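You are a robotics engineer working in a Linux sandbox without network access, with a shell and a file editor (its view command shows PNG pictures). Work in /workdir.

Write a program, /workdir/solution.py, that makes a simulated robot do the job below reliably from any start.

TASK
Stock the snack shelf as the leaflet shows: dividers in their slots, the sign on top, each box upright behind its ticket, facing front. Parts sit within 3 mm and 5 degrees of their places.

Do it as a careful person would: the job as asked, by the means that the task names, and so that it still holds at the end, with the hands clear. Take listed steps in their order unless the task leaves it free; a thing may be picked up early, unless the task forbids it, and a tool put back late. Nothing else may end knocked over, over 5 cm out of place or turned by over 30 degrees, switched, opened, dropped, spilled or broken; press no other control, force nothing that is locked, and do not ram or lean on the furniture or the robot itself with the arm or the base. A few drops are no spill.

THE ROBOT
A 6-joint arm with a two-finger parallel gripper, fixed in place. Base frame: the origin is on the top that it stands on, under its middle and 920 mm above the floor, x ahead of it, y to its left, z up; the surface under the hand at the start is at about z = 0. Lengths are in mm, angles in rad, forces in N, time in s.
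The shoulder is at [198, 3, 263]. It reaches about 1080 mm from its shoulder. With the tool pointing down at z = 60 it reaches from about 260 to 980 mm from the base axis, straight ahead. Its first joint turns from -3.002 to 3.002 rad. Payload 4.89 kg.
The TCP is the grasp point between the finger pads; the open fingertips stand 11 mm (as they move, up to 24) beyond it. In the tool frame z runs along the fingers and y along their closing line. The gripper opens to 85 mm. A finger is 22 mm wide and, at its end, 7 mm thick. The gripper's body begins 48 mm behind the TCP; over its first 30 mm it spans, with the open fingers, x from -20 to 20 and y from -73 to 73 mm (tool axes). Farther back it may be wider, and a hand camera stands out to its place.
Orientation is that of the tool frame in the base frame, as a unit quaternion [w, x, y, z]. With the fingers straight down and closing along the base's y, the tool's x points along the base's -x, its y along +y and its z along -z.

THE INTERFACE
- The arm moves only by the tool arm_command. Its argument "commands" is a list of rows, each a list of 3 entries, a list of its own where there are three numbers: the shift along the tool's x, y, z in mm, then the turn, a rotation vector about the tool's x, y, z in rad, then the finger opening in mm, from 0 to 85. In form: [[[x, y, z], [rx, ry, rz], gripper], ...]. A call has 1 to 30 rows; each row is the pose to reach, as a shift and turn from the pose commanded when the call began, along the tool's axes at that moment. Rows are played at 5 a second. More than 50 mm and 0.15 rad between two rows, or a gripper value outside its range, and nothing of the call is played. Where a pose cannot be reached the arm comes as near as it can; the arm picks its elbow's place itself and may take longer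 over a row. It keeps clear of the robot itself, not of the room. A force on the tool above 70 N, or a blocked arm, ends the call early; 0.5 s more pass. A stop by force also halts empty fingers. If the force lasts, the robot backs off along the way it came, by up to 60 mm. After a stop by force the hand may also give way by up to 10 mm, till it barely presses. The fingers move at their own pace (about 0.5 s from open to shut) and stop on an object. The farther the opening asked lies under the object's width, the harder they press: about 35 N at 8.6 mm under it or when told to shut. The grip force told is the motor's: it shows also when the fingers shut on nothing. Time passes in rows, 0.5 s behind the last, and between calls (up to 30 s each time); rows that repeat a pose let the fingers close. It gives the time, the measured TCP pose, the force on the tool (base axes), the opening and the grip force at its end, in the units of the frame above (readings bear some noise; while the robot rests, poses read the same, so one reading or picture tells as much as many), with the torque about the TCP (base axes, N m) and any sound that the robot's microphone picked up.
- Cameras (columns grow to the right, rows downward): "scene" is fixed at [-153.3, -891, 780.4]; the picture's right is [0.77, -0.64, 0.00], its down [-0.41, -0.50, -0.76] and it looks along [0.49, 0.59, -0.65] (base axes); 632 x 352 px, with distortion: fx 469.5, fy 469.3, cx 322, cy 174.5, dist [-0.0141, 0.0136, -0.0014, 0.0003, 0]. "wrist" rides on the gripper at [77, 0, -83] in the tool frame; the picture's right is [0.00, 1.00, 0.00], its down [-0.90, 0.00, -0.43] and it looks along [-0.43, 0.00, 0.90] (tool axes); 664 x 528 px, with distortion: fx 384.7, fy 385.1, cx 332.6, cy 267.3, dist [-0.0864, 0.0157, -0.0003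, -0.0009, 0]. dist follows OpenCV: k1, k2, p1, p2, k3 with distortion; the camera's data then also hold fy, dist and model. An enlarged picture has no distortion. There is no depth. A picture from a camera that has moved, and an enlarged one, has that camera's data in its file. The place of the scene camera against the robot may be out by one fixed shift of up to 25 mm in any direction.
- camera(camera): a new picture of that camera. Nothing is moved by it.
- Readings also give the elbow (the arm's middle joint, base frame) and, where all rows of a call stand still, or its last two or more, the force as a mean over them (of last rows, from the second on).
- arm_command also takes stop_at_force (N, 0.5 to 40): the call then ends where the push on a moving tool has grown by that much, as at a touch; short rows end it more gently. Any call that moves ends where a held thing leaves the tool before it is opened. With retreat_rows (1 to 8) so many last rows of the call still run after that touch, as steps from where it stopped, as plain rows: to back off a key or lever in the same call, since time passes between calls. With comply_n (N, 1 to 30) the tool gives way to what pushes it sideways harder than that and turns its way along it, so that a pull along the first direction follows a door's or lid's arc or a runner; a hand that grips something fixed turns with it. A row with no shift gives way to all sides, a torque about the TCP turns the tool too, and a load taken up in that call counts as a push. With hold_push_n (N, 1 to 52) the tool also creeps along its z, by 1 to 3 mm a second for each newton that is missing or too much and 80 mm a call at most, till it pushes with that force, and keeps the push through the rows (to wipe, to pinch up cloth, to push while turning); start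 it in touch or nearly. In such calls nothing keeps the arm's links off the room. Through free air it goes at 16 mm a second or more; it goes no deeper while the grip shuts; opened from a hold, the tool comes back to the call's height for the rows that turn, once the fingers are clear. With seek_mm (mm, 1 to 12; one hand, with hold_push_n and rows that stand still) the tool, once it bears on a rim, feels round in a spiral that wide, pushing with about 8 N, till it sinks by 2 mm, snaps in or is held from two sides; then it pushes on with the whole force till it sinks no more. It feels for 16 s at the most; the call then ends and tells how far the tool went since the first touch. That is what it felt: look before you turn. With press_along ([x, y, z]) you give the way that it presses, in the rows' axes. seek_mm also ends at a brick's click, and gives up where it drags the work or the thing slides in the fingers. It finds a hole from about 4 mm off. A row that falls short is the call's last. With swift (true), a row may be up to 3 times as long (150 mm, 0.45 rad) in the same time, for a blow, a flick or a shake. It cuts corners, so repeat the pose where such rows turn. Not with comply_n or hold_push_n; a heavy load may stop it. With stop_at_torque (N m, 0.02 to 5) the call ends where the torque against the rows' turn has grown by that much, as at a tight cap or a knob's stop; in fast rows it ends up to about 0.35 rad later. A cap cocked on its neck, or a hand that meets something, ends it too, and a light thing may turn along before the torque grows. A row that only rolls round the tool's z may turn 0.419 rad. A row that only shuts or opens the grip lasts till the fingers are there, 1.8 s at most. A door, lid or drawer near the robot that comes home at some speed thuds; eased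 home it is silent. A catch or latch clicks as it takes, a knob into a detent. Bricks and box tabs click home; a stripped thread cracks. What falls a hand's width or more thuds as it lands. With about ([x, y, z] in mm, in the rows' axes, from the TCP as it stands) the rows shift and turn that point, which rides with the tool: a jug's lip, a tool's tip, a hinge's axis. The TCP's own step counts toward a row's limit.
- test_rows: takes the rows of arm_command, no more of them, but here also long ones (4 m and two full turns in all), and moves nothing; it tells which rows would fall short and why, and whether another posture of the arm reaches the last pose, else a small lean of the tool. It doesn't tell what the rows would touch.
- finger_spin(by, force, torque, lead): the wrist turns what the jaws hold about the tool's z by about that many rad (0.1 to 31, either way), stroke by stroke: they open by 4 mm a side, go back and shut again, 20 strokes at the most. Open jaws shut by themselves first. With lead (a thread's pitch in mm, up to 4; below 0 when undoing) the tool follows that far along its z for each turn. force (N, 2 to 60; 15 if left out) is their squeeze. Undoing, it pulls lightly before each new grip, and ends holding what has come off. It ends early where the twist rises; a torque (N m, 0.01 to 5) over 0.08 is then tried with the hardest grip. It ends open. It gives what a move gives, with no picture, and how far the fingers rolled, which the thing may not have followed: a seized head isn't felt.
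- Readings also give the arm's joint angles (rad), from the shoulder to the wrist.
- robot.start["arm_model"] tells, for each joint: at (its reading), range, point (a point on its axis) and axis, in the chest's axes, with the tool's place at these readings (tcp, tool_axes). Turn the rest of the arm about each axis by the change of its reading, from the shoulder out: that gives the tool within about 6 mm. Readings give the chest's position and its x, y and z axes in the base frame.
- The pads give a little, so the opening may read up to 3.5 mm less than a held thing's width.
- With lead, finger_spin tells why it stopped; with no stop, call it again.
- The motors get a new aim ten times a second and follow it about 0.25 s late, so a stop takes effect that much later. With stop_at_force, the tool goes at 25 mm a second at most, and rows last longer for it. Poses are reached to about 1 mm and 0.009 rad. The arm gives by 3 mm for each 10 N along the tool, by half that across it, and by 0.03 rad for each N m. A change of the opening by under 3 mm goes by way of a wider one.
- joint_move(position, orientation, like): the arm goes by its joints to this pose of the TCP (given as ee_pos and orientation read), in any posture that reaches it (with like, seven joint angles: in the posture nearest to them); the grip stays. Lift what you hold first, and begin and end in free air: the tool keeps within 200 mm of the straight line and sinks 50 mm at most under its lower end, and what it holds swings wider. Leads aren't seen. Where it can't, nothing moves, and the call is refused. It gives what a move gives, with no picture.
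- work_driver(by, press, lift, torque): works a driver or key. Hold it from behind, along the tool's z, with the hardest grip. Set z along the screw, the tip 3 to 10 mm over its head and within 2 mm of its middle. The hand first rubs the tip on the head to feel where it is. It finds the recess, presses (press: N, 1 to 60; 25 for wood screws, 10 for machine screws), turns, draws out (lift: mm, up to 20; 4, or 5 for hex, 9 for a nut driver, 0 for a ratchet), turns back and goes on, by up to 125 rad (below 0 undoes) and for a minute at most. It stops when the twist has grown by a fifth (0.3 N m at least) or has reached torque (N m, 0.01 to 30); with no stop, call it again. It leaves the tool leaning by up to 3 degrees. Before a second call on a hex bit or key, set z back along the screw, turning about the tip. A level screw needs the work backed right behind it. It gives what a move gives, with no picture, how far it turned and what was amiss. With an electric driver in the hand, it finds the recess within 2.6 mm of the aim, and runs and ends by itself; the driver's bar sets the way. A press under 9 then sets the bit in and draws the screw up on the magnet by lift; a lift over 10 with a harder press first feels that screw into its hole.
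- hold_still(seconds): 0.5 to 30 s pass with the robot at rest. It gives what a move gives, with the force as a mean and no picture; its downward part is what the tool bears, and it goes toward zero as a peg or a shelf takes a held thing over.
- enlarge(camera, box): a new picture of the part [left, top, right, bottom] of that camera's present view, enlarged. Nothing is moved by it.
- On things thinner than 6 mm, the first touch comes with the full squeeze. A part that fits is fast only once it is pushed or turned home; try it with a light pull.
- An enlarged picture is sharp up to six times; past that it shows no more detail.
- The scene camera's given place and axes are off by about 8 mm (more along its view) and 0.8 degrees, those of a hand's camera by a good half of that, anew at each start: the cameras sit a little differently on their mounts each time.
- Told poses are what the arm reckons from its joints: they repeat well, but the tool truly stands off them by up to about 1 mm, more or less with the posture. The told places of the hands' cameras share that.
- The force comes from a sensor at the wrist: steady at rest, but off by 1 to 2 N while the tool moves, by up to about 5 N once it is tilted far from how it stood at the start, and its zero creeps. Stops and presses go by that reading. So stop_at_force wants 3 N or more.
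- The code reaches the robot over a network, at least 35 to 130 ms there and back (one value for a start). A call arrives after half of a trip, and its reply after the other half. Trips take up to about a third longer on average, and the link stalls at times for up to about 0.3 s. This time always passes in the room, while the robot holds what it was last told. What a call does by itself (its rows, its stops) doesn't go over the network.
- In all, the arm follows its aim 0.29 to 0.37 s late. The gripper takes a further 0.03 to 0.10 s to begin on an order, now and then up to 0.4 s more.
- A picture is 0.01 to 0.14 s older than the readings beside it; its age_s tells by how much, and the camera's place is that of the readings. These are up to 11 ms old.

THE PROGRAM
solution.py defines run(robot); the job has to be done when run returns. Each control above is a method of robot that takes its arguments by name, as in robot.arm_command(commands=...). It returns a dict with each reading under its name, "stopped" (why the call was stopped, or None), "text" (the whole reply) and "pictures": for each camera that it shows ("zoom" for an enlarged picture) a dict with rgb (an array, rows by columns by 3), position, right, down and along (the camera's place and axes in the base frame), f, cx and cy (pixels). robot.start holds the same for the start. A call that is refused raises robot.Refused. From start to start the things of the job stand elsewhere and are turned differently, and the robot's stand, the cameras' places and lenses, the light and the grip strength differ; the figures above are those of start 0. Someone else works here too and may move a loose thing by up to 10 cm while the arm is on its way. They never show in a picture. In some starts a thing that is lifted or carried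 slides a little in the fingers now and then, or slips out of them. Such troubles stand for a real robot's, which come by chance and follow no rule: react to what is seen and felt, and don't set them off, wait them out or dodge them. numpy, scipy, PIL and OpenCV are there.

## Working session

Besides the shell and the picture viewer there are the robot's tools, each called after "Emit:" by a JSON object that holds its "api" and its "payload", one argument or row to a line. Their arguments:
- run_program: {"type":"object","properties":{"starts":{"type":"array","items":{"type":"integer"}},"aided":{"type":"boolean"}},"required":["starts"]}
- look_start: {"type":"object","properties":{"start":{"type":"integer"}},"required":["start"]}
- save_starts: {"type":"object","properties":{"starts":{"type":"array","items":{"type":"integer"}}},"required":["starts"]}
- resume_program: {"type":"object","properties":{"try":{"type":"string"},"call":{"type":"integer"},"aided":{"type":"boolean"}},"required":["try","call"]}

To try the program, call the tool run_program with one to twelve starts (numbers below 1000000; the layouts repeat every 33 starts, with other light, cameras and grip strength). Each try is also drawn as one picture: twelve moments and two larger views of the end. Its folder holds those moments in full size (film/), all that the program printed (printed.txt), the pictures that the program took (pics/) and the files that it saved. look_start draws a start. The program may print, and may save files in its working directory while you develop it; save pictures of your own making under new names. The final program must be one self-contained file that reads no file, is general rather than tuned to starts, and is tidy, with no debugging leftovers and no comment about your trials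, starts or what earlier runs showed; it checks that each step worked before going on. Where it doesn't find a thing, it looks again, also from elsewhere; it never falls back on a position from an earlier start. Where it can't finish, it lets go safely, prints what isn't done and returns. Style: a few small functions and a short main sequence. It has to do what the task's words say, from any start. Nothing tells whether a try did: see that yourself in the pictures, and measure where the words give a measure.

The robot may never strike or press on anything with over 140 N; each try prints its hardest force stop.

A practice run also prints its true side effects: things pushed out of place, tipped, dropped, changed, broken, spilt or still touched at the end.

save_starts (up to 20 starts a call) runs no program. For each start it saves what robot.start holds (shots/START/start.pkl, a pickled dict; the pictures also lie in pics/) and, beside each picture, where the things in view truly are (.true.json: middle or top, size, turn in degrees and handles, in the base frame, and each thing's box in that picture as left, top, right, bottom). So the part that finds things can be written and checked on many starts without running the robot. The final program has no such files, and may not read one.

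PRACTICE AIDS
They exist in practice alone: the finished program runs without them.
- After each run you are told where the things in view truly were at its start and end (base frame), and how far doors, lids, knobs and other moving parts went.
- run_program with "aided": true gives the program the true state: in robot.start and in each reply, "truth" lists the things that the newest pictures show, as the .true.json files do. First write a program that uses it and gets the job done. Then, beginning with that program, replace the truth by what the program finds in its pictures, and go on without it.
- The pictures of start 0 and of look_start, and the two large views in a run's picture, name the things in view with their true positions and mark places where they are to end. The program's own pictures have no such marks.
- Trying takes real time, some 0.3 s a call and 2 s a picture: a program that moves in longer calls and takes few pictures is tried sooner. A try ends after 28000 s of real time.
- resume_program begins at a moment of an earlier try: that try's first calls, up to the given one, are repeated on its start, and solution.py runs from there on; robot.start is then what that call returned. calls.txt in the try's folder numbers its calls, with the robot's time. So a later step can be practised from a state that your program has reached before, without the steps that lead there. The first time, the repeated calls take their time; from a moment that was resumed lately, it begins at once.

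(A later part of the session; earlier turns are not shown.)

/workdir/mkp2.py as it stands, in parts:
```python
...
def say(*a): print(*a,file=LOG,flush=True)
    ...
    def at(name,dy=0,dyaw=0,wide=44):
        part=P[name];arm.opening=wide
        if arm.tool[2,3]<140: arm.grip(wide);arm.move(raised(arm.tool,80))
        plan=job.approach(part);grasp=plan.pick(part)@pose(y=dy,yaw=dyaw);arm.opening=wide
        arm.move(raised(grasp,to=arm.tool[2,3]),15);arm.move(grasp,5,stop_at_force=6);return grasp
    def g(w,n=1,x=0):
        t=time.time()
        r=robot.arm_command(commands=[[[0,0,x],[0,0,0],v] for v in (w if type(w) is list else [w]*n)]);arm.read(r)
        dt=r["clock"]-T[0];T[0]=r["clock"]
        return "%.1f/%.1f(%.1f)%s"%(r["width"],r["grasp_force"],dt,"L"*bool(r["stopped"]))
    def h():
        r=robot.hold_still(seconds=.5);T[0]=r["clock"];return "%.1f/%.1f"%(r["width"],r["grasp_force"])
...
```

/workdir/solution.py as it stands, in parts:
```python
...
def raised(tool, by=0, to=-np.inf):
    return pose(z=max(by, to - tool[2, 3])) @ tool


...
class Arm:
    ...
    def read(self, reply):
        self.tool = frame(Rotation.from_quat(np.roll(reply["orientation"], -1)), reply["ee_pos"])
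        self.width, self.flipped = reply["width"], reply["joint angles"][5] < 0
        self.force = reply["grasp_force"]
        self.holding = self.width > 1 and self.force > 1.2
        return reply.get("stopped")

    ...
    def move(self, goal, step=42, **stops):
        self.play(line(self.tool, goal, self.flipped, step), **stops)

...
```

```bash
cd /workdir && cat mkp2.py; echo ------; cat tmp/p1.txt; echo ------; cat src/z_debug.py; ls; ls tries 2>/dev/null | tail -20
```

```text
import sys,glob
src=''.join(open(f).read() for f in sorted(glob.glob('src/[a-d]_*.py')))
open('solution.py','w').write(src+'''
import time
LOG=open("log.txt","w")
def say(*a): print(*a,file=LOG,flush=True)
def run(robot):
    job=Job(robot);arm=job.arm
    job.survey()
    P={p.name.split()[0]:p for p in job.parts}
    def at(name,dy=0,dyaw=0,wide=44):
        part=P[name];arm.opening=wide
        if arm.tool[2,3]<140: arm.grip(wide);arm.move(raised(arm.tool,80))
        plan=job.approach(part);grasp=plan.pick(part)@pose(y=dy,yaw=dyaw);arm.opening=wide
        arm.move(raised(grasp,to=arm.tool[2,3]),15);arm.move(grasp,5,stop_at_force=6);return grasp
    def g(w,n=1,x=0):
        t=time.time()
        r=robot.arm_command(commands=[[[0,0,x],[0,0,0],v] for v in (w if type(w) is list else [w]*n)]);arm.read(r)
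        dt=r["clock"]-T[0];T[0]=r["clock"]
        return "%.1f/%.1f(%.1f)%s"%(r["width"],r["grasp_force"],dt,"L"*bool(r["stopped"]))
    def h():
        r=robot.hold_still(seconds=.5);T[0]=r["clock"];return "%.1f/%.1f"%(r["width"],r["grasp_force"])
    T=[0]
'''+''.join('    '+l+'\n' for l in open(sys.argv[1]).read().split('\n')))
------
at("cheese")
for w in np.arange(29.4,20.5,-.3):
    g(44);say("cheese %.1f"%w,g(w),h(),h())
at("cocoa")
for w in np.arange(29,22,-.5):
    g(44);say("cocoa %.1f"%w,g(w),h(),h())
for s in (85,70,55,44,38,34):
    g(s);say("timed from",s,g(25.8,x=-2.5),h(),h());g(s);g(s,x=2.5)
g(44);say("shut",g(0),h())
g(44)
------


# ---- practice-only logging
import pickle as _pk, time as _time, traceback as _tb
np.set_printoptions(precision=1, suppress=True, linewidth=200)
_S = dict(n=0, job=None, truth=[], t0=_time.time())
_log = open("log.txt", "w")
def _say(*a):
    print(*a, file=_log, flush=True)
def _p(T):
    return "None" if T is None else "(%.1f %.1f %.1f | %.1f)" % (*T[:3, 3], heading(T))
class _Robot:
    def __init__(s, r):
        s.r, s.start, s.calls, s.last = r, r.start, 0, r.start
        s.Refused = r.Refused
    def __getattr__(s, name):
        def call(**kw):
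            o = getattr(s.r, name)(**kw); s.calls += 1
            job = _S["job"]
            if name == "camera" or name == "enlarge":
                if name == "enlarge": _say("   zoom", kw["box"], list(o["pictures"]), o["pictures"]["zoom"]["rgb"].shape)
                _S["n"] += 1
                pic = o["pictures"]["zoom" if name == "enlarge" else "wrist"]
                st = dict(shelf=job.shelf.at, parts=[p.at for p in job.parts], mount=job.arm.mount.copy(), held=job.held, load=job.load and job.load.name, done=[p.done for p in job.parts])
                q = {k: v for k, v in pic.items() if k != "rgb"}
                q["png"] = cv2.imencode(".png", pic["rgb"])[1]
                _pk.dump(dict(pic=q, state={k: v for k, v in s.last.items() if k not in ("pictures", "truth")}, truth=o.get("truth"), job=st), open("v%03d.pkl" % _S["n"], "wb"))
                _say("   #%d view %d" % (s.calls, _S["n"]))
                _S["truth"] = o.get("truth") or []
                if job.load:
                    c = apply(job.arm.tool @ job.held, np.array([0, 0, -job.load.size[2] / 2]))
                    ts = [t for t in _S["truth"] if "centre" in t and norm(t["centre"] - c) < 35 and "stepped" not in t["name"]]
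                    if ts:
                        t = min(ts, key=lambda t: norm(t["centre"] - c)); _say("      held truth - belief", t["centre"] - c, t.get("yaw"), t.get("tilt"))
                for t in _S["truth"]:
                    if "yaw" in t and "divider" not in t["name"]:
                        old = _S.get(t["name"]); _S[t["name"]] = t
                        if old and norm(np.subtract(old["centre"], t["centre"])) > 2.5:
                            _say("      TRUTH", t["name"], old["centre"], old["yaw"], "->", t["centre"], t["yaw"], t.get("tilt"))
            elif name == "test_rows":
                if "every row" not in o["text"]: _say("   #%d test:" % s.calls, o["text"][:100])
            else:
                s.last = o
                if "seek_mm" in kw: _say("   SEEK", *[l for l in o["text"].split("\n") if "first touch" in l or "felt" in l])
                _say("   #%d %s n=%d t=%.0f" % (s.calls, name[:5], len(kw.get("commands", [])), o["clock"]), o["ee_pos"], "F", o["contact_force"], "w", o["width"], o["grasp_force"], o["stopped"] or "", o.get("sound") or "", *[l for l in o["text"].split("\n") if "sound" in l or "heard" in l])
            return o
        return call
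def _wrap(cls, name, show):
    f = getattr(cls, name)
    def g(self, *a, **k):
        r = f(self, *a, **k)
        try: show(self, r, *a)
        except Exception as e: _say("logfail", name, e)
        return r
    setattr(cls, name, g)
_init = Job.__init__
def _i(self, robot):
    _init(self, robot); _S["job"] = self
ONLY = []
Job.__init__ = _i
_stock = Job.stock
def _st(self, part):
    if ONLY and not any(k in part.name for k in ONLY): return
    _say("==", part.name, _p(part.at), "real %.0f cpu %.0f" % (_time.time() - _S["t0"], _time.process_time()))
    try: _stock(self, part)
    except Trouble as e:
        _say("!! TROUBLE", part.name, e); raise
Job.stock = _st
_wrap(Job, "choose", lambda s, r, p, *a: _say("  plan flip", r.flipped, "cost %.1f" % r.cost, "span", r.span, "lean %.0f" % np.degrees(np.arccos(min(1, r.seat[2, 2]))), "tilt %.0f" % np.degrees(np.arccos(-r.grasp[2, 2])), "tip", apply(r.grasp, np.array([0, 0, fingertip(r.span)])), "final", r.final, "at", _p(p.at)))
_wrap(Job, "survey", lambda s, r: _say("  survey", *[p.name + _p(p.at) for p in s.parts], "spots", *s.spots))
_wrap(Job, "find_shelf", lambda s, r, *a: _say("  shelf", r, _p(s.shelf.at), "mount", offset(np.eye(4), s.arm.mount)))
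_wrap(Job, "candidates", lambda s, r, p, v, c, rad: _say("  cands r", rad, *["%.2f %s %s t%.0f;" % (q, f.size, _p(w), np.degrees(np.arccos(min(1, w[2, 2])))) for q, f, w in r[:4]]))
_wrap(Job, "seek", lambda s, r, p: _say("  seek found", r.size, _p(r.at)))
_wrap(Job, "in_place", lambda s, r, p, v: _say("  in_place", r))
def _fol(s, r, path):
    if not r: _say("        err", s.tool[:3, 3] - path[-1][:3, 3], np.round(offset(path[-1], s.tool)[3:] * 10), "dz")
_wrap(Arm, "follow", _fol)
_wrap(Job, "set_down", lambda s, r, seat: _say("   lower miss", offset(seat, s.arm.tool @ s.held), r))
_wrap(Job, "plug_in", lambda s, r, seat: _say("   lower miss", offset(seat, s.arm.tool @ s.held), r))
_wrap(Arm, "held_fast", lambda s, r, way: _say("   TUG", r))
_wrap(Arm, "squeeze", lambda s, r, o: _say("   SQUEEZE %.1f" % s.opening, s.width, s.force))
_fh = fit_hold
def fit_hold(part, held, first, view):
    r = _fh(part, held, first, view)
    _say("     fit check_hold", offset(held, r[0])[[0, 2, 4]], "marks %d" % r[1])
    return r
_ft = fit_top
def fit_top(part, guess, view, others):
    import sys
    r = _ft(part, guess, view, others)
    _say("     fit", "verify" if sys._getframe(1).f_code.co_name == "in_place" else "top", offset(guess, r[0])[[0, 1, 5]], "support %.2f" % r[1])
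    return r
_sg = sightings
def sightings(part, views, guess, radius, others, keep=4, slack=(0.3, 0, 0)):
    r = _sg(part, views, guess, radius, others, keep, slack)
    if radius in (4, 12):
        _say("     fit", "verify" if radius < 5 else "sightings", *["%s %.2f" % (offset(guess, w)[[0, 1, 5]], q) for q, w in r[:2]])
    return r
DROP = {}
_play = Arm.play
def _pl(self, path, **k):
    job = _S["job"]
    import sys
    if job.load and job.load.name in DROP and sys._getframe(1).f_code.co_name == "travel":
        _play(self, path[:max(1, int(DROP.pop(job.load.name) * len(path)))])
        was = self.opening
        _say("   DROPPING at", _p(self.tool @ job.held))
        self.grip(job.span + 5); self.grip(was)
        raise Trouble("dropped on purpose")
    _play(self, path, **k)
Arm.play = _pl
_fit = fit
def fit(shape, start, views, slack, reaches=(5, 2.5, 1.5), others=()):
    r = _fit(shape, start, views, slack, reaches, others)
    import sys
    who = sys._getframe(1).f_code.co_name
    if who not in ("calibrate", "sightings", "<genexpr>"):
        _say("     fit", who, offset(start, r[0]), "support %.2f" % r[1], _p(r[0]))
    return r
_run = run
TEST = None
def run(robot):
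    if TEST:
        rng = np.random.default_rng(int(robot.start["pictures"]["wrist"]["rgb"].sum()))
        names = [p.name for p in sum(make_steps(), [])]
        names = names[:8] if TEST == "dividers" or (TEST == "mixed" and rng.random() < 0.4) else names[10:]
        for n in rng.choice(names, 3, replace=False):
            ONLY.append(str(n)); DROP[str(n)] = rng.uniform(0.1, 0.95)
        _say("TEST", DROP)
    try: _run(_Robot(robot))
    except Exception:
        _say(_tb.format_exc()); print(_tb.format_exc()[-700:])
    _say("END real %.0f cpu %.0f" % (_time.time() - _S["t0"], _time.process_time()))
__pycache__
build.sh
data.py
dev.py
fitshelf.py
g2.py
g3.py
geo.py
grips.py
kin.py
lg.sh
lib.py
log.txt
mk.py
mk2.py
mkp2.py
mkprobe.py
moved.py
pics
probe.py
rep.py
runs
sheet.py
shots
sim.py
solution.py
src
start0
sub.py
t1.py
t10.py
t11.py
t12.py
t13.py
t14.py
t15.py
t16.py
t17.py
t18.py
t19.py
t2.py
t20.py
t21.py
t22.py
t23.py
t24.py
t25.py
t26.py
t27.py
t28.py
t3.py
t30.py
t31.py
t32.py
t33.py
t34.py
t35.py
t36.py
t37.py
t38.py
t39.py
t4.py
t40.py
t41.py
t42.py
t43.py
t44.py
t45.py
t46.py
t47.py
t48.py
t49.py
t5.py
t6.py
t7.py
t8.py
t9.py
tmp
vis.py
```

```bash
cd /workdir && ls runs | tail -30; for d in runs/048_start20 runs/048_start58; do echo $d; cat $d/log.txt | cut -c1-120; done
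```

```text
031_start53
031_start55
031_start56
032_start32
033_start32
034_start32
035_start32
036_start32
037_start32
038_start32
039_start32
040_start32
041_start32
042_start32
043_start32
044_start32
045_start51
046_start32
047_start20
047_start31
047_start32
047_start48
047_start51
047_start53
047_start56
047_start58
048_start20
048_start58
049_start20
050_start20
runs/048_start20
cheese 29.4 29.9/3.0(1.2) 29.9/2.6 29.9/2.6
cheese 29.1 29.9/3.6(1.2) 29.9/3.6 29.9/4.1
cheese 28.8 29.9/3.6(1.1) 29.9/4.0 29.9/3.9
cheese 28.5 29.9/5.7(2.0) 29.9/5.2 29.9/5.3
cheese 28.2 29.6/8.6(2.0) 29.6/8.4 29.6/8.4
cheese 27.9 29.6/11.1(1.4) 29.6/10.4 29.6/11.0
cheese 27.6 29.6/9.2(1.2) 29.6/8.3 29.6/8.9
cheese 27.3 29.6/11.2(1.5) 29.6/11.0 29.6/11.5
cheese 27.0 29.6/11.8(1.2) 29.6/11.8 29.6/11.3
cheese 26.7 29.6/14.1(1.4) 29.6/15.4 29.6/14.2
cheese 26.4 29.6/14.9(1.2) 29.6/14.8 29.6/14.8
cheese 26.1 29.6/19.0(1.2) 29.6/19.8 29.6/18.8
cheese 25.8 29.6/19.2(1.2) 29.6/19.0 29.6/19.5
cheese 25.5 29.6/22.4(1.4) 29.6/22.2 29.6/22.4
cheese 25.2 29.6/23.1(1.2) 29.6/23.4 29.6/22.9
cheese 24.9 29.6/23.5(1.1) 29.6/23.5 29.6/23.3
cheese 24.6 29.6/26.7(1.1) 29.6/26.7 29.6/26.6
cheese 24.3 29.6/27.9(1.1) 29.6/26.9 29.6/27.0
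cheese 24.0 29.6/31.9(1.2) 29.6/30.9 29.6/31.0
cheese 23.7 29.6/31.7(1.1) 29.6/31.5 29.6/31.6
cheese 23.4 29.6/35.1(1.1) 29.6/35.4 29.6/35.1
cheese 23.1 29.6/38.8(1.8) 29.6/38.9 29.6/38.8
cheese 22.8 29.6/39.3(1.8) 29.6/39.6 29.6/39.8
cheese 22.5 29.6/39.3(1.8) 29.6/39.7 29.6/39.7
cheese 22.2 29.6/39.3(1.9) 29.6/39.3 29.6/39.5
cheese 21.9 29.6/39.7(1.2) 29.6/39.6 29.6/39.3
cheese 21.6 29.6/39.5(1.9) 29.6/40.2 29.6/39.9
cheese 21.3 29.6/39.8(1.9) 29.6/40.0 29.6/40.0
cheese 21.0 29.6/40.4(1.8) 29.6/39.5 29.6/39.8
cheese 20.7 29.6/32.9(1.2) 29.6/32.6 29.6/33.0
cocoa 29.0 29.6/0.6(1.2) 29.6/0.4 29.6/1.6
cocoa 28.5 30.7/0.1(1.8)L 28.3/0.1 28.3/0.0
cocoa 28.0 28.3/0.1(1.2) 28.3/0.0 28.3/0.0
cocoa 27.5 27.6/0.2(1.2) 27.6/0.1 27.6/0.0
cocoa 27.0 27.6/0.2(1.2) 27.6/0.0 27.6/0.1
cocoa 26.5 26.8/1.2(1.2) 26.8/0.7 26.8/0.9
cocoa 26.0 26.5/2.6(1.2) 26.5/3.0 26.5/2.2
cocoa 25.5 26.5/3.5(1.1) 26.5/2.8 26.5/3.0
cocoa 25.0 24.7/0.1(2.1)L 25.2/0.2 25.2/0.3
cocoa 24.5 24.7/2.3(1.2) 24.7/1.6 24.7/1.4
cocoa 24.0 24.4/3.5(1.2) 24.4/3.3 24.4/3.5
cocoa 23.5 24.4/3.4(1.2) 24.4/3.7 24.4/3.0
cocoa 23.0 23.7/2.7(2.1)L 23.7/2.9 23.7/2.8
cocoa 22.5 23.1/3.2(1.2) 23.1/3.3 23.1/3.4
timed from 85 26.0/0.0(1.0) 26.0/0.0 26.0/0.0
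timed from 70 26.5/0.0(1.7) 26.5/0.1 26.5/0.1
timed from 55 26.5/0.1(1.7) 26.5/0.0 26.5/0.0
timed from 44 26.5/0.0(1.7) 26.5/0.1 26.5/0.1
timed from 38 26.5/0.1(1.0) 26.5/0.0 26.5/0.1
timed from 34 26.5/0.0(1.7) 26.5/0.1 26.5/0.1
shut 19.2/40.7(1.3) 18.7/41.0
runs/048_start58
cheese 29.4 29.9/1.4(1.1) 29.9/1.7 29.9/1.4
cheese 29.1 29.9/2.7(1.2) 29.9/2.3 29.9/2.3
cheese 28.8 29.9/2.0(1.1) 29.9/2.5 29.9/2.1
cheese 28.5 29.9/4.4(2.0) 29.9/4.3 29.9/4.7
cheese 28.2 29.7/5.8(1.3) 29.7/6.0 29.7/5.8
cheese 27.9 29.7/6.3(1.1) 29.7/6.0 29.7/6.4
cheese 27.6 29.7/6.9(1.1) 29.7/6.2 29.7/6.5
cheese 27.3 29.7/7.9(1.3) 29.7/8.6 29.7/7.8
cheese 27.0 29.7/8.4(1.4) 29.7/7.9 29.7/8.3
cheese 26.7 29.7/11.0(1.2) 29.7/10.8 29.7/11.3
cheese 26.4 29.7/10.2(1.2) 29.7/10.7 29.7/10.5
cheese 26.1 29.7/12.7(1.8) 29.7/12.3 29.7/12.9
cheese 25.8 29.7/13.2(1.6) 29.7/12.7 29.7/13.2
cheese 25.5 29.7/13.4(1.2) 29.7/13.4 29.7/12.9
cheese 25.2 29.7/15.4(1.2) 29.7/15.3 29.7/15.4
cheese 24.9 29.7/14.0(2.1) 29.7/13.8 29.7/14.0
cheese 24.6 29.7/16.5(1.4) 29.7/16.8 29.7/17.2
cheese 24.3 29.7/17.9(1.2) 29.7/17.7 29.7/17.8
cheese 24.0 29.7/22.4(1.9) 29.7/21.7 29.7/22.1
cheese 23.7 29.7/21.5(1.8) 29.7/21.7 29.7/21.5
cheese 23.4 29.7/21.9(1.8) 29.7/22.0 29.7/21.6
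cheese 23.1 29.7/22.2(1.9) 29.7/22.1 29.7/22.1
cheese 22.8 29.7/21.6(1.9) 29.7/22.5 29.7/22.0
cheese 22.5 29.7/22.1(1.1) 29.7/21.8 29.7/22.2
cheese 22.2 29.7/22.0(1.1) 29.7/21.9 29.7/22.1
cheese 21.9 29.7/22.0(1.8) 29.7/22.2 29.7/22.3
cheese 21.6 29.7/22.2(1.8) 29.7/21.9 29.7/22.5
cheese 21.3 29.7/22.3(1.9) 29.7/22.8 29.7/22.7
cheese 21.0 29.7/18.0(1.2) 29.7/18.9 29.7/18.1
cheese 20.7 29.7/22.1(1.8) 29.7/22.7 29.7/22.9
cocoa 29.0 29.7/1.1(1.2) 29.7/1.7 29.7/1.4
cocoa 28.5 28.8/1.2(1.8)L 28.8/1.2 28.8/1.1
cocoa 28.0 28.8/1.5(1.2) 28.8/2.2 28.8/2.0
cocoa 27.5 28.1/2.0(1.8)L 28.1/1.4 28.1/1.4
cocoa 27.0 28.1/1.8(2.0)L 28.1/2.2 28.1/1.5
cocoa 26.5 27.6/3.5(2.0) 27.6/3.2 27.6/2.6
cocoa 26.0 27.6/4.0(1.2) 27.6/3.8 27.6/4.1
cocoa 25.5 27.1/6.8(1.1) 27.1/6.9 27.1/6.7
cocoa 25.0 27.1/8.2(1.4) 27.1/8.0 27.1/8.0
cocoa 24.5 27.1/8.5(2.0) 27.1/9.3 27.1/9.0
cocoa 24.0 26.9/10.6(1.2) 26.9/10.3 26.9/10.2
cocoa 23.5 26.9/13.4(1.3) 26.9/13.7 26.9/12.5
cocoa 23.0 26.9/14.6(1.3) 26.9/14.0 26.9/14.1
cocoa 22.5 26.9/13.8(1.8) 26.9/13.6 26.9/13.3
timed from 85 27.1/5.6(1.7) 27.1/6.0 27.1/5.1
timed from 70 27.6/5.2(1.6) 27.6/4.7 27.6/4.5
timed from 55 27.1/5.6(1.6) 27.1/5.5 27.1/5.1
timed from 44 27.6/5.2(1.0) 27.6/4.4 27.6/4.9
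timed from 38 27.6/4.8(1.6) 27.6/4.7 27.6/5.5
timed from 34 27.1/5.0(1.7) 27.1/5.3 27.1/5.3
shut 25.3/23.2(1.6) 25.3/23.1
```

```bash
cd /workdir && cat g2.py; cat rep.py; python3 g2.py 047 2>&1 | tail -50 | cut -c1-200
```

```text
import re,glob,sys
for key in ('fig','gumm','waf'):
  print('=====',key)
  for r in sorted(glob.glob('runs/*/log.txt')):
    L=open(r).read().split('\n');name='';seq=[];smax=0
    for l in L:
        m=re.match(r'== (.*?) (\(|None)',l)
        if m: name=m.group(1)
        m=re.search(r'#\d+ arm_c n=(\d+) t=(\d+) .* F \[(.*?)\] w ([\d.]+) ([\d.]+)',l)
        if m:
            w,f=float(m.group(4)),float(m.group(5))
            if w<5: smax=max(smax,f)
            if name.startswith(key) and w<31: seq.append('%.1f/%.1f'%(w,f)+('(z%s)'%m.group(3).split(',')[2].strip() if not seq else ''))
    if seq: print(r[5:-8].replace('start','').ljust(7),'S%.0f'%smax,*seq[:7])
"""compact report of runs: rep.py 017"""
from lib import *
import sys,re,os,pickle
def report(run):
    L=open(f'runs/{run}/log.txt').read().split('\n');name='';out=[];cur=None
    for l in L:
        if l.startswith('== '):
            name=re.match(r'== (.*?) (\(|None)',l).group(1);cur=[name.replace('divider ','d').replace('back ','b').replace('front ','f')[:6]];out.append(cur)
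        if cur is None: continue
        m=re.search(r'view (\d+)',l)
        if m and len(cur)==1: cur.append('v'+m.group(1))
        nums=lambda:np.array(re.findall(r'-?\d+\.?\d*',l[l.index('['):l.index(']')]),float)
        if 'fit check_hold' in l:
            e=nums();mt=float(l.split()[-1])
            if abs(e[1])>2.5 or abs(e[2])>1.5 or abs(e[0])>1.5 or mt<35: cur.append('hold(%.0f,%.0f,%.0f m%d)'%(*e,mt))
        elif 'lower miss' in l:
            e=nums()
            if abs(e[2])>3 or abs(e[4])>1.5 or norm(e[:2])>1.8: cur.append('miss(%.0f,%.0f,%.0f p%.0f)'%tuple(e[[0,1,2,4]]))
        elif 'SEEK' in l: cur.append('SEEK'+''.join(re.findall(r'\[[^\]]*\]',l)[:1]))
        elif 'TUG' in l: cur.append('tug'+l.split()[-1][0])
        elif 'TROUBLE' in l: cur.append('!!'+l[len(name)+12:][:50])
        elif 'seek found' in l: cur.append('found'+l[12:].replace(' ',''))
        elif 'in_place False' in l: cur.append('notin')
        elif 'DROPPING' in l: cur.append('DROP')
        elif 'final False' in l: cur.append('park')
        elif ' test:' in l:
            if cur[-1][0]=='T' and cur[-1][1:].isdigit(): cur[-1]='T%d'%(int(cur[-1][1:])+1)
            else: cur.append('T1')
        elif 'joint' in l and '#' in l: cur.append('flip')
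        elif 'left the tool' in l: cur.append('LEFT')
        elif 'fit sightings' in l:
            if '[' not in l or norm(nums())>3.5: cur.append('sight'+(str(nums().round()) if '[' in l else '-'))
        elif 'fit verify' in l:
            if '[' not in l or norm(nums()[:2])>2.4: cur.append('ver'+(str(nums()) if '[' in l else '-'))
        elif 'track_shelf' in l:
            sp=float(re.search(r'support ([\d.]+)',l).group(1))
            if sp<.55 or norm(nums()[:2])>1.6: cur.append('shelf%s%.2f'%(nums()[:2],sp))
        elif 'thud' in l or 'crack' in l: cur.append('SOUND')
    print(run,'|',' | '.join(' '.join(c) for c in out if len(c)>2),'|',[l for l in L if l.startswith('END')],'TRACEBACK' if any('Traceback' in l for l in L) else '')
    fs=sorted(glob.glob(f'runs/{run}/v*.pkl'));last={};TS=None
    for f in fs:
        d=pickle.load(open(f,'rb'));S=d['job']['shelf']
        if S is None or not d['truth']: continue
        TS=next((t['centre'][:2] for t in d['truth'] if 'stepped' in t['name']),TS)
        if TS is not None: S=pose(*TS,0,heading(S))
        for p in PARTS:
            c=apply(S@p.place,np.array([0,0,-p.size[2]/2]));key='divider' if 'divider' in p.name else p.name[:3]
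            if key!='divider': ts=[t for t in d['truth'] if key in t['name'] and 'yaw' in t]
            else: ts=[t for t in d['truth'] if key in t['name'] and 'centre' in t and norm(t['centre']-c)<25]
            if ts: last[p.name]=((ts[0]['centre']-c)@S[:3,:3],(ts[0]['yaw']-heading(S)+(90 if key=='divider' else 180))%(180 if key=='divider' else 360)-(90 if key=='divider' else 180),ts[0].get('tilt'))
    if last:
        print('   unseen',[p.name for p in PARTS if p.name not in last],'off:',[(k,e.round(1).tolist(),round(y),t) for k,(e,y,t) in last.items() if norm(e)>2.3 or abs(y)>2.5 or (t or 0)>2])
        E=np.array([e for k,(e,y,t) in last.items() if 'div' not in k and norm(e)<6]);print('   boxes mean',E.mean(0),'sd',E.std(0))
PARTS=sum(make_steps(),[])
for a in sys.argv[1:]:
    for r in sorted(glob.glob(f'runs/{a}*')): report(os.path.basename(r))
047_51  S40 24.0/6.8(z1.5) 23.2/6.7 23.2/5.8 23.2/6.4 23.2/6.8
047_53  S33 23.9/7.0(z1.2) 23.9/6.1 23.9/6.1 23.9/6.8 23.9/6.8
047_56  S23 24.4/6.5(z3.8) 24.4/6.5 24.4/6.3 24.4/5.7 24.4/5.8
047_58  S20 22.1/0.1(z0.3) 21.2/2.2 21.2/2.6 21.2/2.1 21.2/2.3 21.2/2.6 21.6/1.5
===== waf
014_4   S28 25.7/11.8(z0.4) 25.7/11.8 25.7/11.5 25.7/11.8 25.7/12.3 25.7/11.8 25.7/11.8
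014_5   S24 24.4/12.8(z3.1) 24.4/12.1 24.4/12.5 24.4/13.2 24.4/12.9 24.4/12.4
017_3   S29 29.6/4.9(z0.5) 29.6/5.5 29.6/4.6 29.6/5.2 29.6/4.4 29.6/4.9
017_6   S26 29.6/4.3(z0.4) 29.6/4.4 29.6/3.8 29.6/4.6 29.6/4.4 29.6/4.2
018_0   S32 29.6/4.8(z1.3) 29.6/4.5 29.6/4.5 29.6/5.3 29.6/4.8 29.6/4.6 29.6/4.6
018_1   S24 29.6/3.8(z0.7) 29.6/3.2 29.6/3.8 29.6/3.5 29.6/3.4 29.6/3.4
018_12  S21 29.4/3.6(z0.6) 29.4/3.0 29.4/3.0 29.4/2.2 29.4/3.2
018_13  S23 29.6/3.6(z1.5) 29.6/3.7 29.6/3.0 29.6/3.3 29.6/3.0 29.6/3.4
018_25  S36 29.6/5.1(z1.0) 29.6/5.3 29.6/5.5 29.6/5.2 29.6/4.6 29.6/4.7
018_7   S37 29.7/5.1(z0.3) 29.7/5.1 29.7/5.0 29.7/5.0 29.7/4.8 29.7/5.2
020_0   S32 29.6/4.2(z0.6) 29.6/4.6 29.6/4.5 29.6/4.6 29.6/5.0 29.6/4.6 29.6/4.8
020_12  S21 29.4/2.9(z-0.7) 29.4/2.6 29.4/2.9 29.4/2.8 29.4/2.3 29.4/2.7
020_25  S37 29.6/4.4(z0.6) 29.6/4.5 29.6/4.7 29.6/5.1 29.6/5.4 29.6/5.4
022_1   S24 29.6/3.5(z0.2) 29.6/3.5 29.6/3.6 29.6/3.1 29.6/3.3
022_15  S22 29.5/2.6(z1.0) 29.5/2.8 29.5/3.3 29.5/2.9 29.5/3.0
022_16  S17 29.7/2.6(z-1.0) 29.7/2.9 29.7/2.3 29.7/3.3 29.7/2.6 29.7/2.8
022_17  S19 29.5/3.1(z-0.1) 29.5/2.9 29.5/3.5 29.5/2.9 29.5/3.2 29.5/2.6
022_18  S24 29.6/2.7(z1.2) 29.6/4.1 29.6/3.3 29.6/3.0 29.6/3.9
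022_19  S22 29.5/3.3(z0.3) 29.5/3.4 29.5/3.9 29.5/3.3 29.5/3.5
022_20  S38 28.1/0.9(z-0.8) 28.1/1.2 28.1/1.4 28.1/1.0 28.3/1.5 28.3/1.1
022_21  S36 29.6/5.7(z0.4) 29.6/5.5 29.6/5.5 29.1/6.0 29.1/5.6
023_1   S24 29.6/2.3(z-0.2) 29.6/1.5 29.6/4.5 29.6/4.8 29.6/4.7 29.6/5.0 29.6/4.3
023_15  S22 30.0/0.3(z1.1) 28.3/0.0 27.6/0.1 26.9/5.2 26.9/5.6 26.9/4.9 26.9/5.7
023_16  S17 29.7/1.5(z-0.2) 29.7/0.8 29.7/4.9 29.7/4.6 29.7/4.5 29.7/4.8 29.7/4.6
023_18  S24 30.0/0.3(z0.4) 28.9/0.0 27.6/0.1 25.6/2.0 24.9/12.2 24.9/11.8 24.9/11.9
023_19  S22 29.9/1.4(z-0.2) 29.9/1.2 29.2/5.4 29.2/6.0 29.2/5.6 29.2/6.0 29.2/5.9
023_20  S37 29.9/0.6(z-0.2) 28.9/1.7 27.6/2.4 28.9/0.1 22.9/0.3 22.4/4.1 22.4/4.5
023_22  S38 29.6/1.3(z1.0) 29.6/1.9 27.6/1.6 27.2/8.4 27.2/8.2 27.2/8.4 27.2/8.8
023_23  S22 29.9/0.9(z1.1) 27.5/0.1 25.8/2.8 25.8/2.5 25.8/3.1 25.8/3.0 25.8/2.7
031_31  S19 29.7/3.9(z0.9) 29.7/3.4 29.7/3.6 29.7/3.9 29.7/3.1
031_32  S33 29.5/4.0(z-0.2) 29.5/3.7 29.5/3.2 29.5/3.2 29.5/3.1
031_35  S30 29.6/3.8(z0.2) 29.6/2.6 28.5/0.0 29.6/3.4 29.6/2.8 29.6/3.9 29.6/3.2
031_48  S37 27.9/0.1(z-0.2) 28.8/0.0 28.8/0.1 28.8/0.0
031_51  S40 29.6/3.7(z1.0) 29.6/3.6 29.6/3.3 29.6/3.3 29.6/3.6
031_53  S33 29.6/4.4(z1.6) 29.6/3.7 29.6/4.3 29.6/4.2 29.6/4.2
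031_55  S30 29.7/4.1(z1.4) 29.7/3.8 29.7/4.0 29.7/3.5 29.7/3.7
031_56  S23 29.6/4.1(z1.0) 29.6/4.0 29.6/3.7 29.6/3.5 29.6/3.6
047_20  S38 28.3/0.1(z-0.4) 27.3/0.0 28.3/0.0 28.1/0.6 28.1/0.4
047_31  S19 29.7/2.1(z0.8) 29.7/3.1 29.7/3.1 29.7/2.7 29.7/2.9
047_32  S33 29.5/4.4(z0.3) 29.5/3.5 29.5/3.7 29.5/3.1 29.5/3.6
047_48  S37 28.5/0.0(z-0.4) 26.4/0.1 28.5/0.0 27.9/0.6 27.9/0.0
047_51  S40 29.6/4.3(z0.7) 29.6/5.4 29.6/4.9 29.6/5.2 29.6/4.5
047_53  S33 29.6/5.1(z1.3) 29.6/4.6 29.6/4.1 29.6/4.3 29.6/5.0
047_56  S23 29.6/3.6(z1.3) 29.6/3.9 29.6/3.6 29.6/3.4 29.6/3.0
047_58  S20 29.7/2.8(z0.7) 29.7/3.2 29.7/3.1 29.7/3.0 29.7/2.8
```

```bash
cd /workdir && cat > tmp/p1.txt <<'EOF'
def sweep(name,ws,reps,stop_after=1):
    at(name);bad=0
    for w in ws:
        out=[]
        for k in range(reps):
            g(44);r=g(w,2);out.append(r+">"+h())
            if "L" in r or float(r.split("(")[1][:3])>1.9: bad+=1
        say("%s %.2f"%(name,w),*out)
        if bad>=stop_after or arm.force>7.5: break
    g(44)
sweep("gummies",np.arange(28.5,21,-.5),3)
sweep("fig",np.arange(28.5,21,-.5),3)
sweep("wafers",np.arange(29.4,27,-.15),3)
arm.move(raised(arm.tool,80));say("S",g(0),h());g(44)
EOF
python3 mkp2.py tmp/p1.txt && python3 -c "import ast;ast.parse(open('solution.py').read())"
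```

```text
(no output)
```

Emit:
{"api": "run_program", "payload": {
  "starts": [20,48,58,51]
}}

```text
start 20: the program ran to its end; ended at 417 s after 309 calls; force stops 0; side effects: snack gummy broken; snack wafer broken; snack fig broken; picture: runs/051_start20/film.png
truly, at the start (base frame, mm): stepped snack shelf middle [350.0, -32.0, 56.0], turned -88.0 degrees; gummy box middle [310.0, 428.0, 34.0], turned -98.0 degrees; shelf divider middle [297.0, 355.0, 30.0], turned -100.0 degrees; mint box middle [359.0, 292.0, 39.0], turned -99.0 degrees; shelf divider middle [292.0, 325.0, 30.0], turned -100.0 degrees; toffee box middle [416.0, 292.0, 37.0], turned -98.0 degrees; shelf divider middle [287.0, -407.0, 30.0], turned -94.0 degrees; fig roll box middle [362.0, -361.0, 41.0], turned -97.0 degrees; shelf divider middle [289.0, -377.0, 30.0], turned -94.0 degrees; almond box middle [354.0, -475.0, 38.0], turned -93.0 degrees; pretzel box middle [450.0, 392.0, 54.0], turned -101.0 degrees; shelf divider middle [287.0, 296.0, 30.0], turned -100.0 degrees; wafer box middle [372.0, 417.0, 52.0], turned -60.0 degrees; shelf divider middle [282.0, 266.0, 30.0], turned -100.0 degrees; cocoa box middle [426.0, -480.0, 56.0], turned -92.0 degrees; shelf divider middle [291.0, -347.0, 30.0], turned -94.0 degrees
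truly, at the end (base frame, mm): stepped snack shelf middle [350.0, -32.0, 56.0], turned -88.0 degrees; gummy box middle [311.0, 433.0, 34.0], turned -98.0 degrees; shelf divider middle [297.0, 355.0, 30.0], turned -100.0 degrees; mint box middle [359.0, 292.0, 39.0], turned -99.0 degrees; shelf divider middle [292.0, 325.0, 30.0], turned -100.0 degrees; toffee box middle [416.0, 292.0, 37.0], turned -98.0 degrees; shelf divider middle [287.0, -407.0, 30.0], turned -94.0 degrees; fig roll box middle [362.0, -362.0, 41.0], turned -97.0 degrees; shelf divider middle [289.0, -377.0, 30.0], turned -94.0 degrees; almond box middle [354.0, -475.0, 38.0], turned -93.0 degrees; pretzel box middle [450.0, 392.0, 54.0], turned -101.0 degrees; shelf divider middle [287.0, 296.0, 30.0], turned -100.0 degrees; wafer box middle [372.0, 417.0, 52.0], turned -60.0 degrees; shelf divider middle [282.0, 266.0, 30.0], turned -100.0 degrees; cocoa box middle [426.0, -480.0, 56.0], turned -92.0 degrees; shelf divider middle [291.0, -347.0, 30.0], turned -94.0 degrees

start 48: the program ran to its end; ended at 291 s after 197 calls; force stops 0; side effects: snack wafer broken; snack fig broken; picture: runs/051_start48/film.png
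truly, at the start (base frame, mm): stepped snack shelf middle [350.0, -30.0, 56.0], turned -92.0 degrees; gummy box middle [316.0, 382.0, 34.0], turned 77.0 degrees; shelf divider middle [313.0, 322.0, 30.0], turned -87.0 degrees; mint box middle [387.0, 275.0, 39.0], turned -86.0 degrees; shelf divider middle [314.0, 292.0, 30.0], turned -87.0 degrees; toffee box middle [459.0, 279.0, 37.0], turned -85.0 degrees; shelf divider middle [271.0, -406.0, 30.0], turned -91.0 degrees; fig roll box middle [344.0, -356.0, 41.0], turned -94.0 degrees; shelf divider middle [271.0, -376.0, 30.0], turned -91.0 degrees; almond box middle [342.0, -470.0, 38.0], turned -90.0 degrees; pretzel box middle [453.0, 393.0, 54.0], turned -88.0 degrees; shelf divider middle [316.0, 262.0, 30.0], turned -87.0 degrees; wafer box middle [381.0, 389.0, 52.0], turned -90.0 degrees; shelf divider middle [317.0, 232.0, 30.0], turned -87.0 degrees; cocoa box middle [414.0, -471.0, 56.0], turned -89.0 degrees; shelf divider middle [272.0, -346.0, 30.0], turned -91.0 degrees
truly, at the end (base frame, mm): stepped snack shelf middle [350.0, -30.0, 56.0], turned -92.0 degrees; gummy box middle [316.0, 383.0, 34.0], turned 77.0 degrees; shelf divider middle [313.0, 322.0, 30.0], turned -87.0 degrees; mint box middle [387.0, 275.0, 39.0], turned -86.0 degrees; shelf divider middle [314.0, 292.0, 30.0], turned -87.0 degrees; toffee box middle [459.0, 279.0, 37.0], turned -85.0 degrees; shelf divider middle [271.0, -406.0, 30.0], turned -91.0 degrees; fig roll box middle [345.0, -356.0, 41.0], turned -94.0 degrees; shelf divider middle [271.0, -376.0, 30.0], turned -91.0 degrees; almond box middle [342.0, -470.0, 38.0], turned -90.0 degrees; pretzel box middle [453.0, 393.0, 54.0], turned -88.0 degrees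; shelf divider middle [316.0, 262.0, 30.0], turned -87.0 degrees; wafer box middle [382.0, 389.0, 52.0], turned -90.0 degrees; cocoa box middle [414.0, -471.0, 56.0], turned -89.0 degrees; shelf divider middle [272.0, -346.0, 30.0], turned -91.0 degrees; oat box middle [279.0, -464.0, 50.0], turned 0.0 degrees

start 58: the program crashed; ended at 169 s after 96 calls; force stops 0; side effects: none; picture: runs/051_start58/film.png
truly, at the start (base frame, mm): stepped snack shelf middle [322.0, -167.0, 56.0], turned -89.0 degrees; gummy box middle [299.0, 257.0, 34.0], turned -148.0 degrees; shelf divider middle [302.0, 206.0, 30.0], turned -96.0 degrees; mint box middle [368.0, 147.0, 39.0], turned -95.0 degrees; shelf divider middle [299.0, 176.0, 30.0], turned -96.0 degrees; toffee box middle [440.0, 140.0, 37.0], turned -94.0 degrees; shelf divider middle [282.0, -542.0, 30.0], turned -92.0 degrees; fig roll box middle [356.0, -494.0, 41.0], turned -95.0 degrees; shelf divider middle [283.0, -512.0, 30.0], turned -92.0 degrees; almond box middle [351.0, -608.0, 38.0], turned -91.0 degrees; pretzel box middle [466.0, 234.0, 54.0], turned -104.0 degrees; shelf divider middle [296.0, 146.0, 30.0], turned -96.0 degrees; wafer box middle [380.0, 261.0, 52.0], turned -99.0 degrees; shelf divider middle [292.0, 116.0, 30.0], turned -96.0 degrees; cocoa box middle [423.0, -611.0, 56.0], turned -90.0 degrees; shelf divider middle [284.0, -482.0, 30.0], turned -92.0 degrees
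truly, at the end (base frame, mm): stepped snack shelf middle [322.0, -167.0, 56.0], turned -89.0 degrees; gummy box middle [299.0, 257.0, 34.0], turned -148.0 degrees; shelf divider middle [302.0, 206.0, 30.0], turned -96.0 degrees; mint box middle [368.0, 147.0, 39.0], turned -95.0 degrees; shelf divider middle [299.0, 176.0, 30.0], turned -96.0 degrees; toffee box middle [440.0, 140.0, 37.0], turned -94.0 degrees; shelf divider middle [282.0, -542.0, 30.0], turned -92.0 degrees; fig roll box middle [356.0, -493.0, 41.0], turned -95.0 degrees; shelf divider middle [283.0, -512.0, 30.0], turned -92.0 degrees; almond box middle [351.0, -608.0, 38.0], turned -91.0 degrees; pretzel box middle [466.0, 234.0, 54.0], turned -104.0 degrees; shelf divider middle [296.0, 146.0, 30.0], turned -96.0 degrees; wafer box middle [380.0, 261.0, 52.0], turned -99.0 degrees; shelf divider middle [292.0, 116.0, 30.0], turned -96.0 degrees; cocoa box middle [423.0, -611.0, 56.0], turned -90.0 degrees; shelf divider middle [284.0, -482.0, 30.0], turned -92.0 degrees
Traceback (most recent call last):
  File "solution.py", line 1256, in run
    sweep("wafers",np.arange(29.4,27,-.15),3)
    ~~~~~^^^^^^^^^^^^^^^^^^^^^^^^^^^^^^^^^^^^
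  File "solution.py", line 1245, in sweep
    at(name);bad=0
    ~~^^^^^^
  File "solution.py", line 1234, in at
    plan=job.approach(part);grasp=plan.pick(part)@pose(y=dy,yaw=dyaw);arm.opening=wide
  File "solution.py", line 1064, in approach
    views = [self.look_at(part, plan.pick(part), aside)
             ~~~~~~~~~~~~^^^^^^^^^^^^^^^^^^^^^^^^^^^^^^
  File "solution.py", line 922, in look_at
    self.travel(*sorted(tools, key=lambda tool: abs(norm(tool[:2, 3]) - 420)))
    ~~~~~~~~~~~^^^^^^^^^^^^^^^^^^^^^^^^^^^^^^^^^^^^^^^^^^^^^^^^^^^^^^^^^^^^^^^
  File "solution.py", line 879, in travel
    return arm.play(path)
           ~~~~~~~~^^^^^^
  File "solution.py", line 677, in play
    raise Trouble(stopped)
<run_path>.Trouble: the arm fell short

start 51: the program ran to its end; ended at 439 s after 331 calls; force stops 0; side effects: snack wafer broken; picture: runs/051_start51/film.png
truly, at the start (base frame, mm): stepped snack shelf middle [345.0, 35.0, 56.0], turned -86.0 degrees; gummy box middle [284.0, 455.0, 34.0], turned -79.0 degrees; shelf divider middle [296.0, 382.0, 30.0], turned -81.0 degrees; mint box middle [375.0, 343.0, 39.0], turned -80.0 degrees; shelf divider middle [301.0, 353.0, 30.0], turned -81.0 degrees; toffee box middle [444.0, 339.0, 37.0], turned -120.0 degrees; shelf divider middle [284.0, -308.0, 30.0], turned -94.0 degrees; fig roll box middle [373.0, -256.0, 41.0], turned 99.0 degrees; shelf divider middle [286.0, -278.0, 30.0], turned -94.0 degrees; almond box middle [351.0, -376.0, 38.0], turned -93.0 degrees; pretzel box middle [428.0, 467.0, 54.0], turned -82.0 degrees; shelf divider middle [306.0, 323.0, 30.0], turned -81.0 degrees; wafer box middle [357.0, 456.0, 52.0], turned -84.0 degrees; shelf divider middle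 [311.0, 293.0, 30.0], turned -81.0 degrees; cocoa box middle [422.0, -381.0, 56.0], turned -92.0 degrees; shelf divider middle [288.0, -248.0, 30.0], turned -94.0 degrees
truly, at the end (base frame, mm): stepped snack shelf middle [345.0, 35.0, 56.0], turned -86.0 degrees; gummy box middle [284.0, 453.0, 34.0], turned -79.0 degrees; shelf divider middle [296.0, 382.0, 30.0], turned -81.0 degrees; mint box middle [375.0, 343.0, 39.0], turned -80.0 degrees; shelf divider middle [301.0, 352.0, 30.0], turned -81.0 degrees; toffee box middle [444.0, 339.0, 37.0], turned -120.0 degrees; shelf divider middle [284.0, -308.0, 30.0], turned -94.0 degrees; fig roll box middle [373.0, -257.0, 41.0], turned 99.0 degrees; shelf divider middle [286.0, -278.0, 30.0], turned -94.0 degrees; almond box middle [351.0, -376.0, 38.0], turned -93.0 degrees; pretzel box middle [428.0, 467.0, 54.0], turned -82.0 degrees; shelf divider middle [306.0, 323.0, 30.0], turned -81.0 degrees; wafer box middle [357.0, 456.0, 52.0], turned -84.0 degrees; shelf divider middle [311.0, 293.0, 30.0], turned -81.0 degrees; cocoa box middle [422.0, -381.0, 56.0], turned -92.0 degrees; shelf divider middle [288.0, -248.0, 30.0], turned -94.0 degrees
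```

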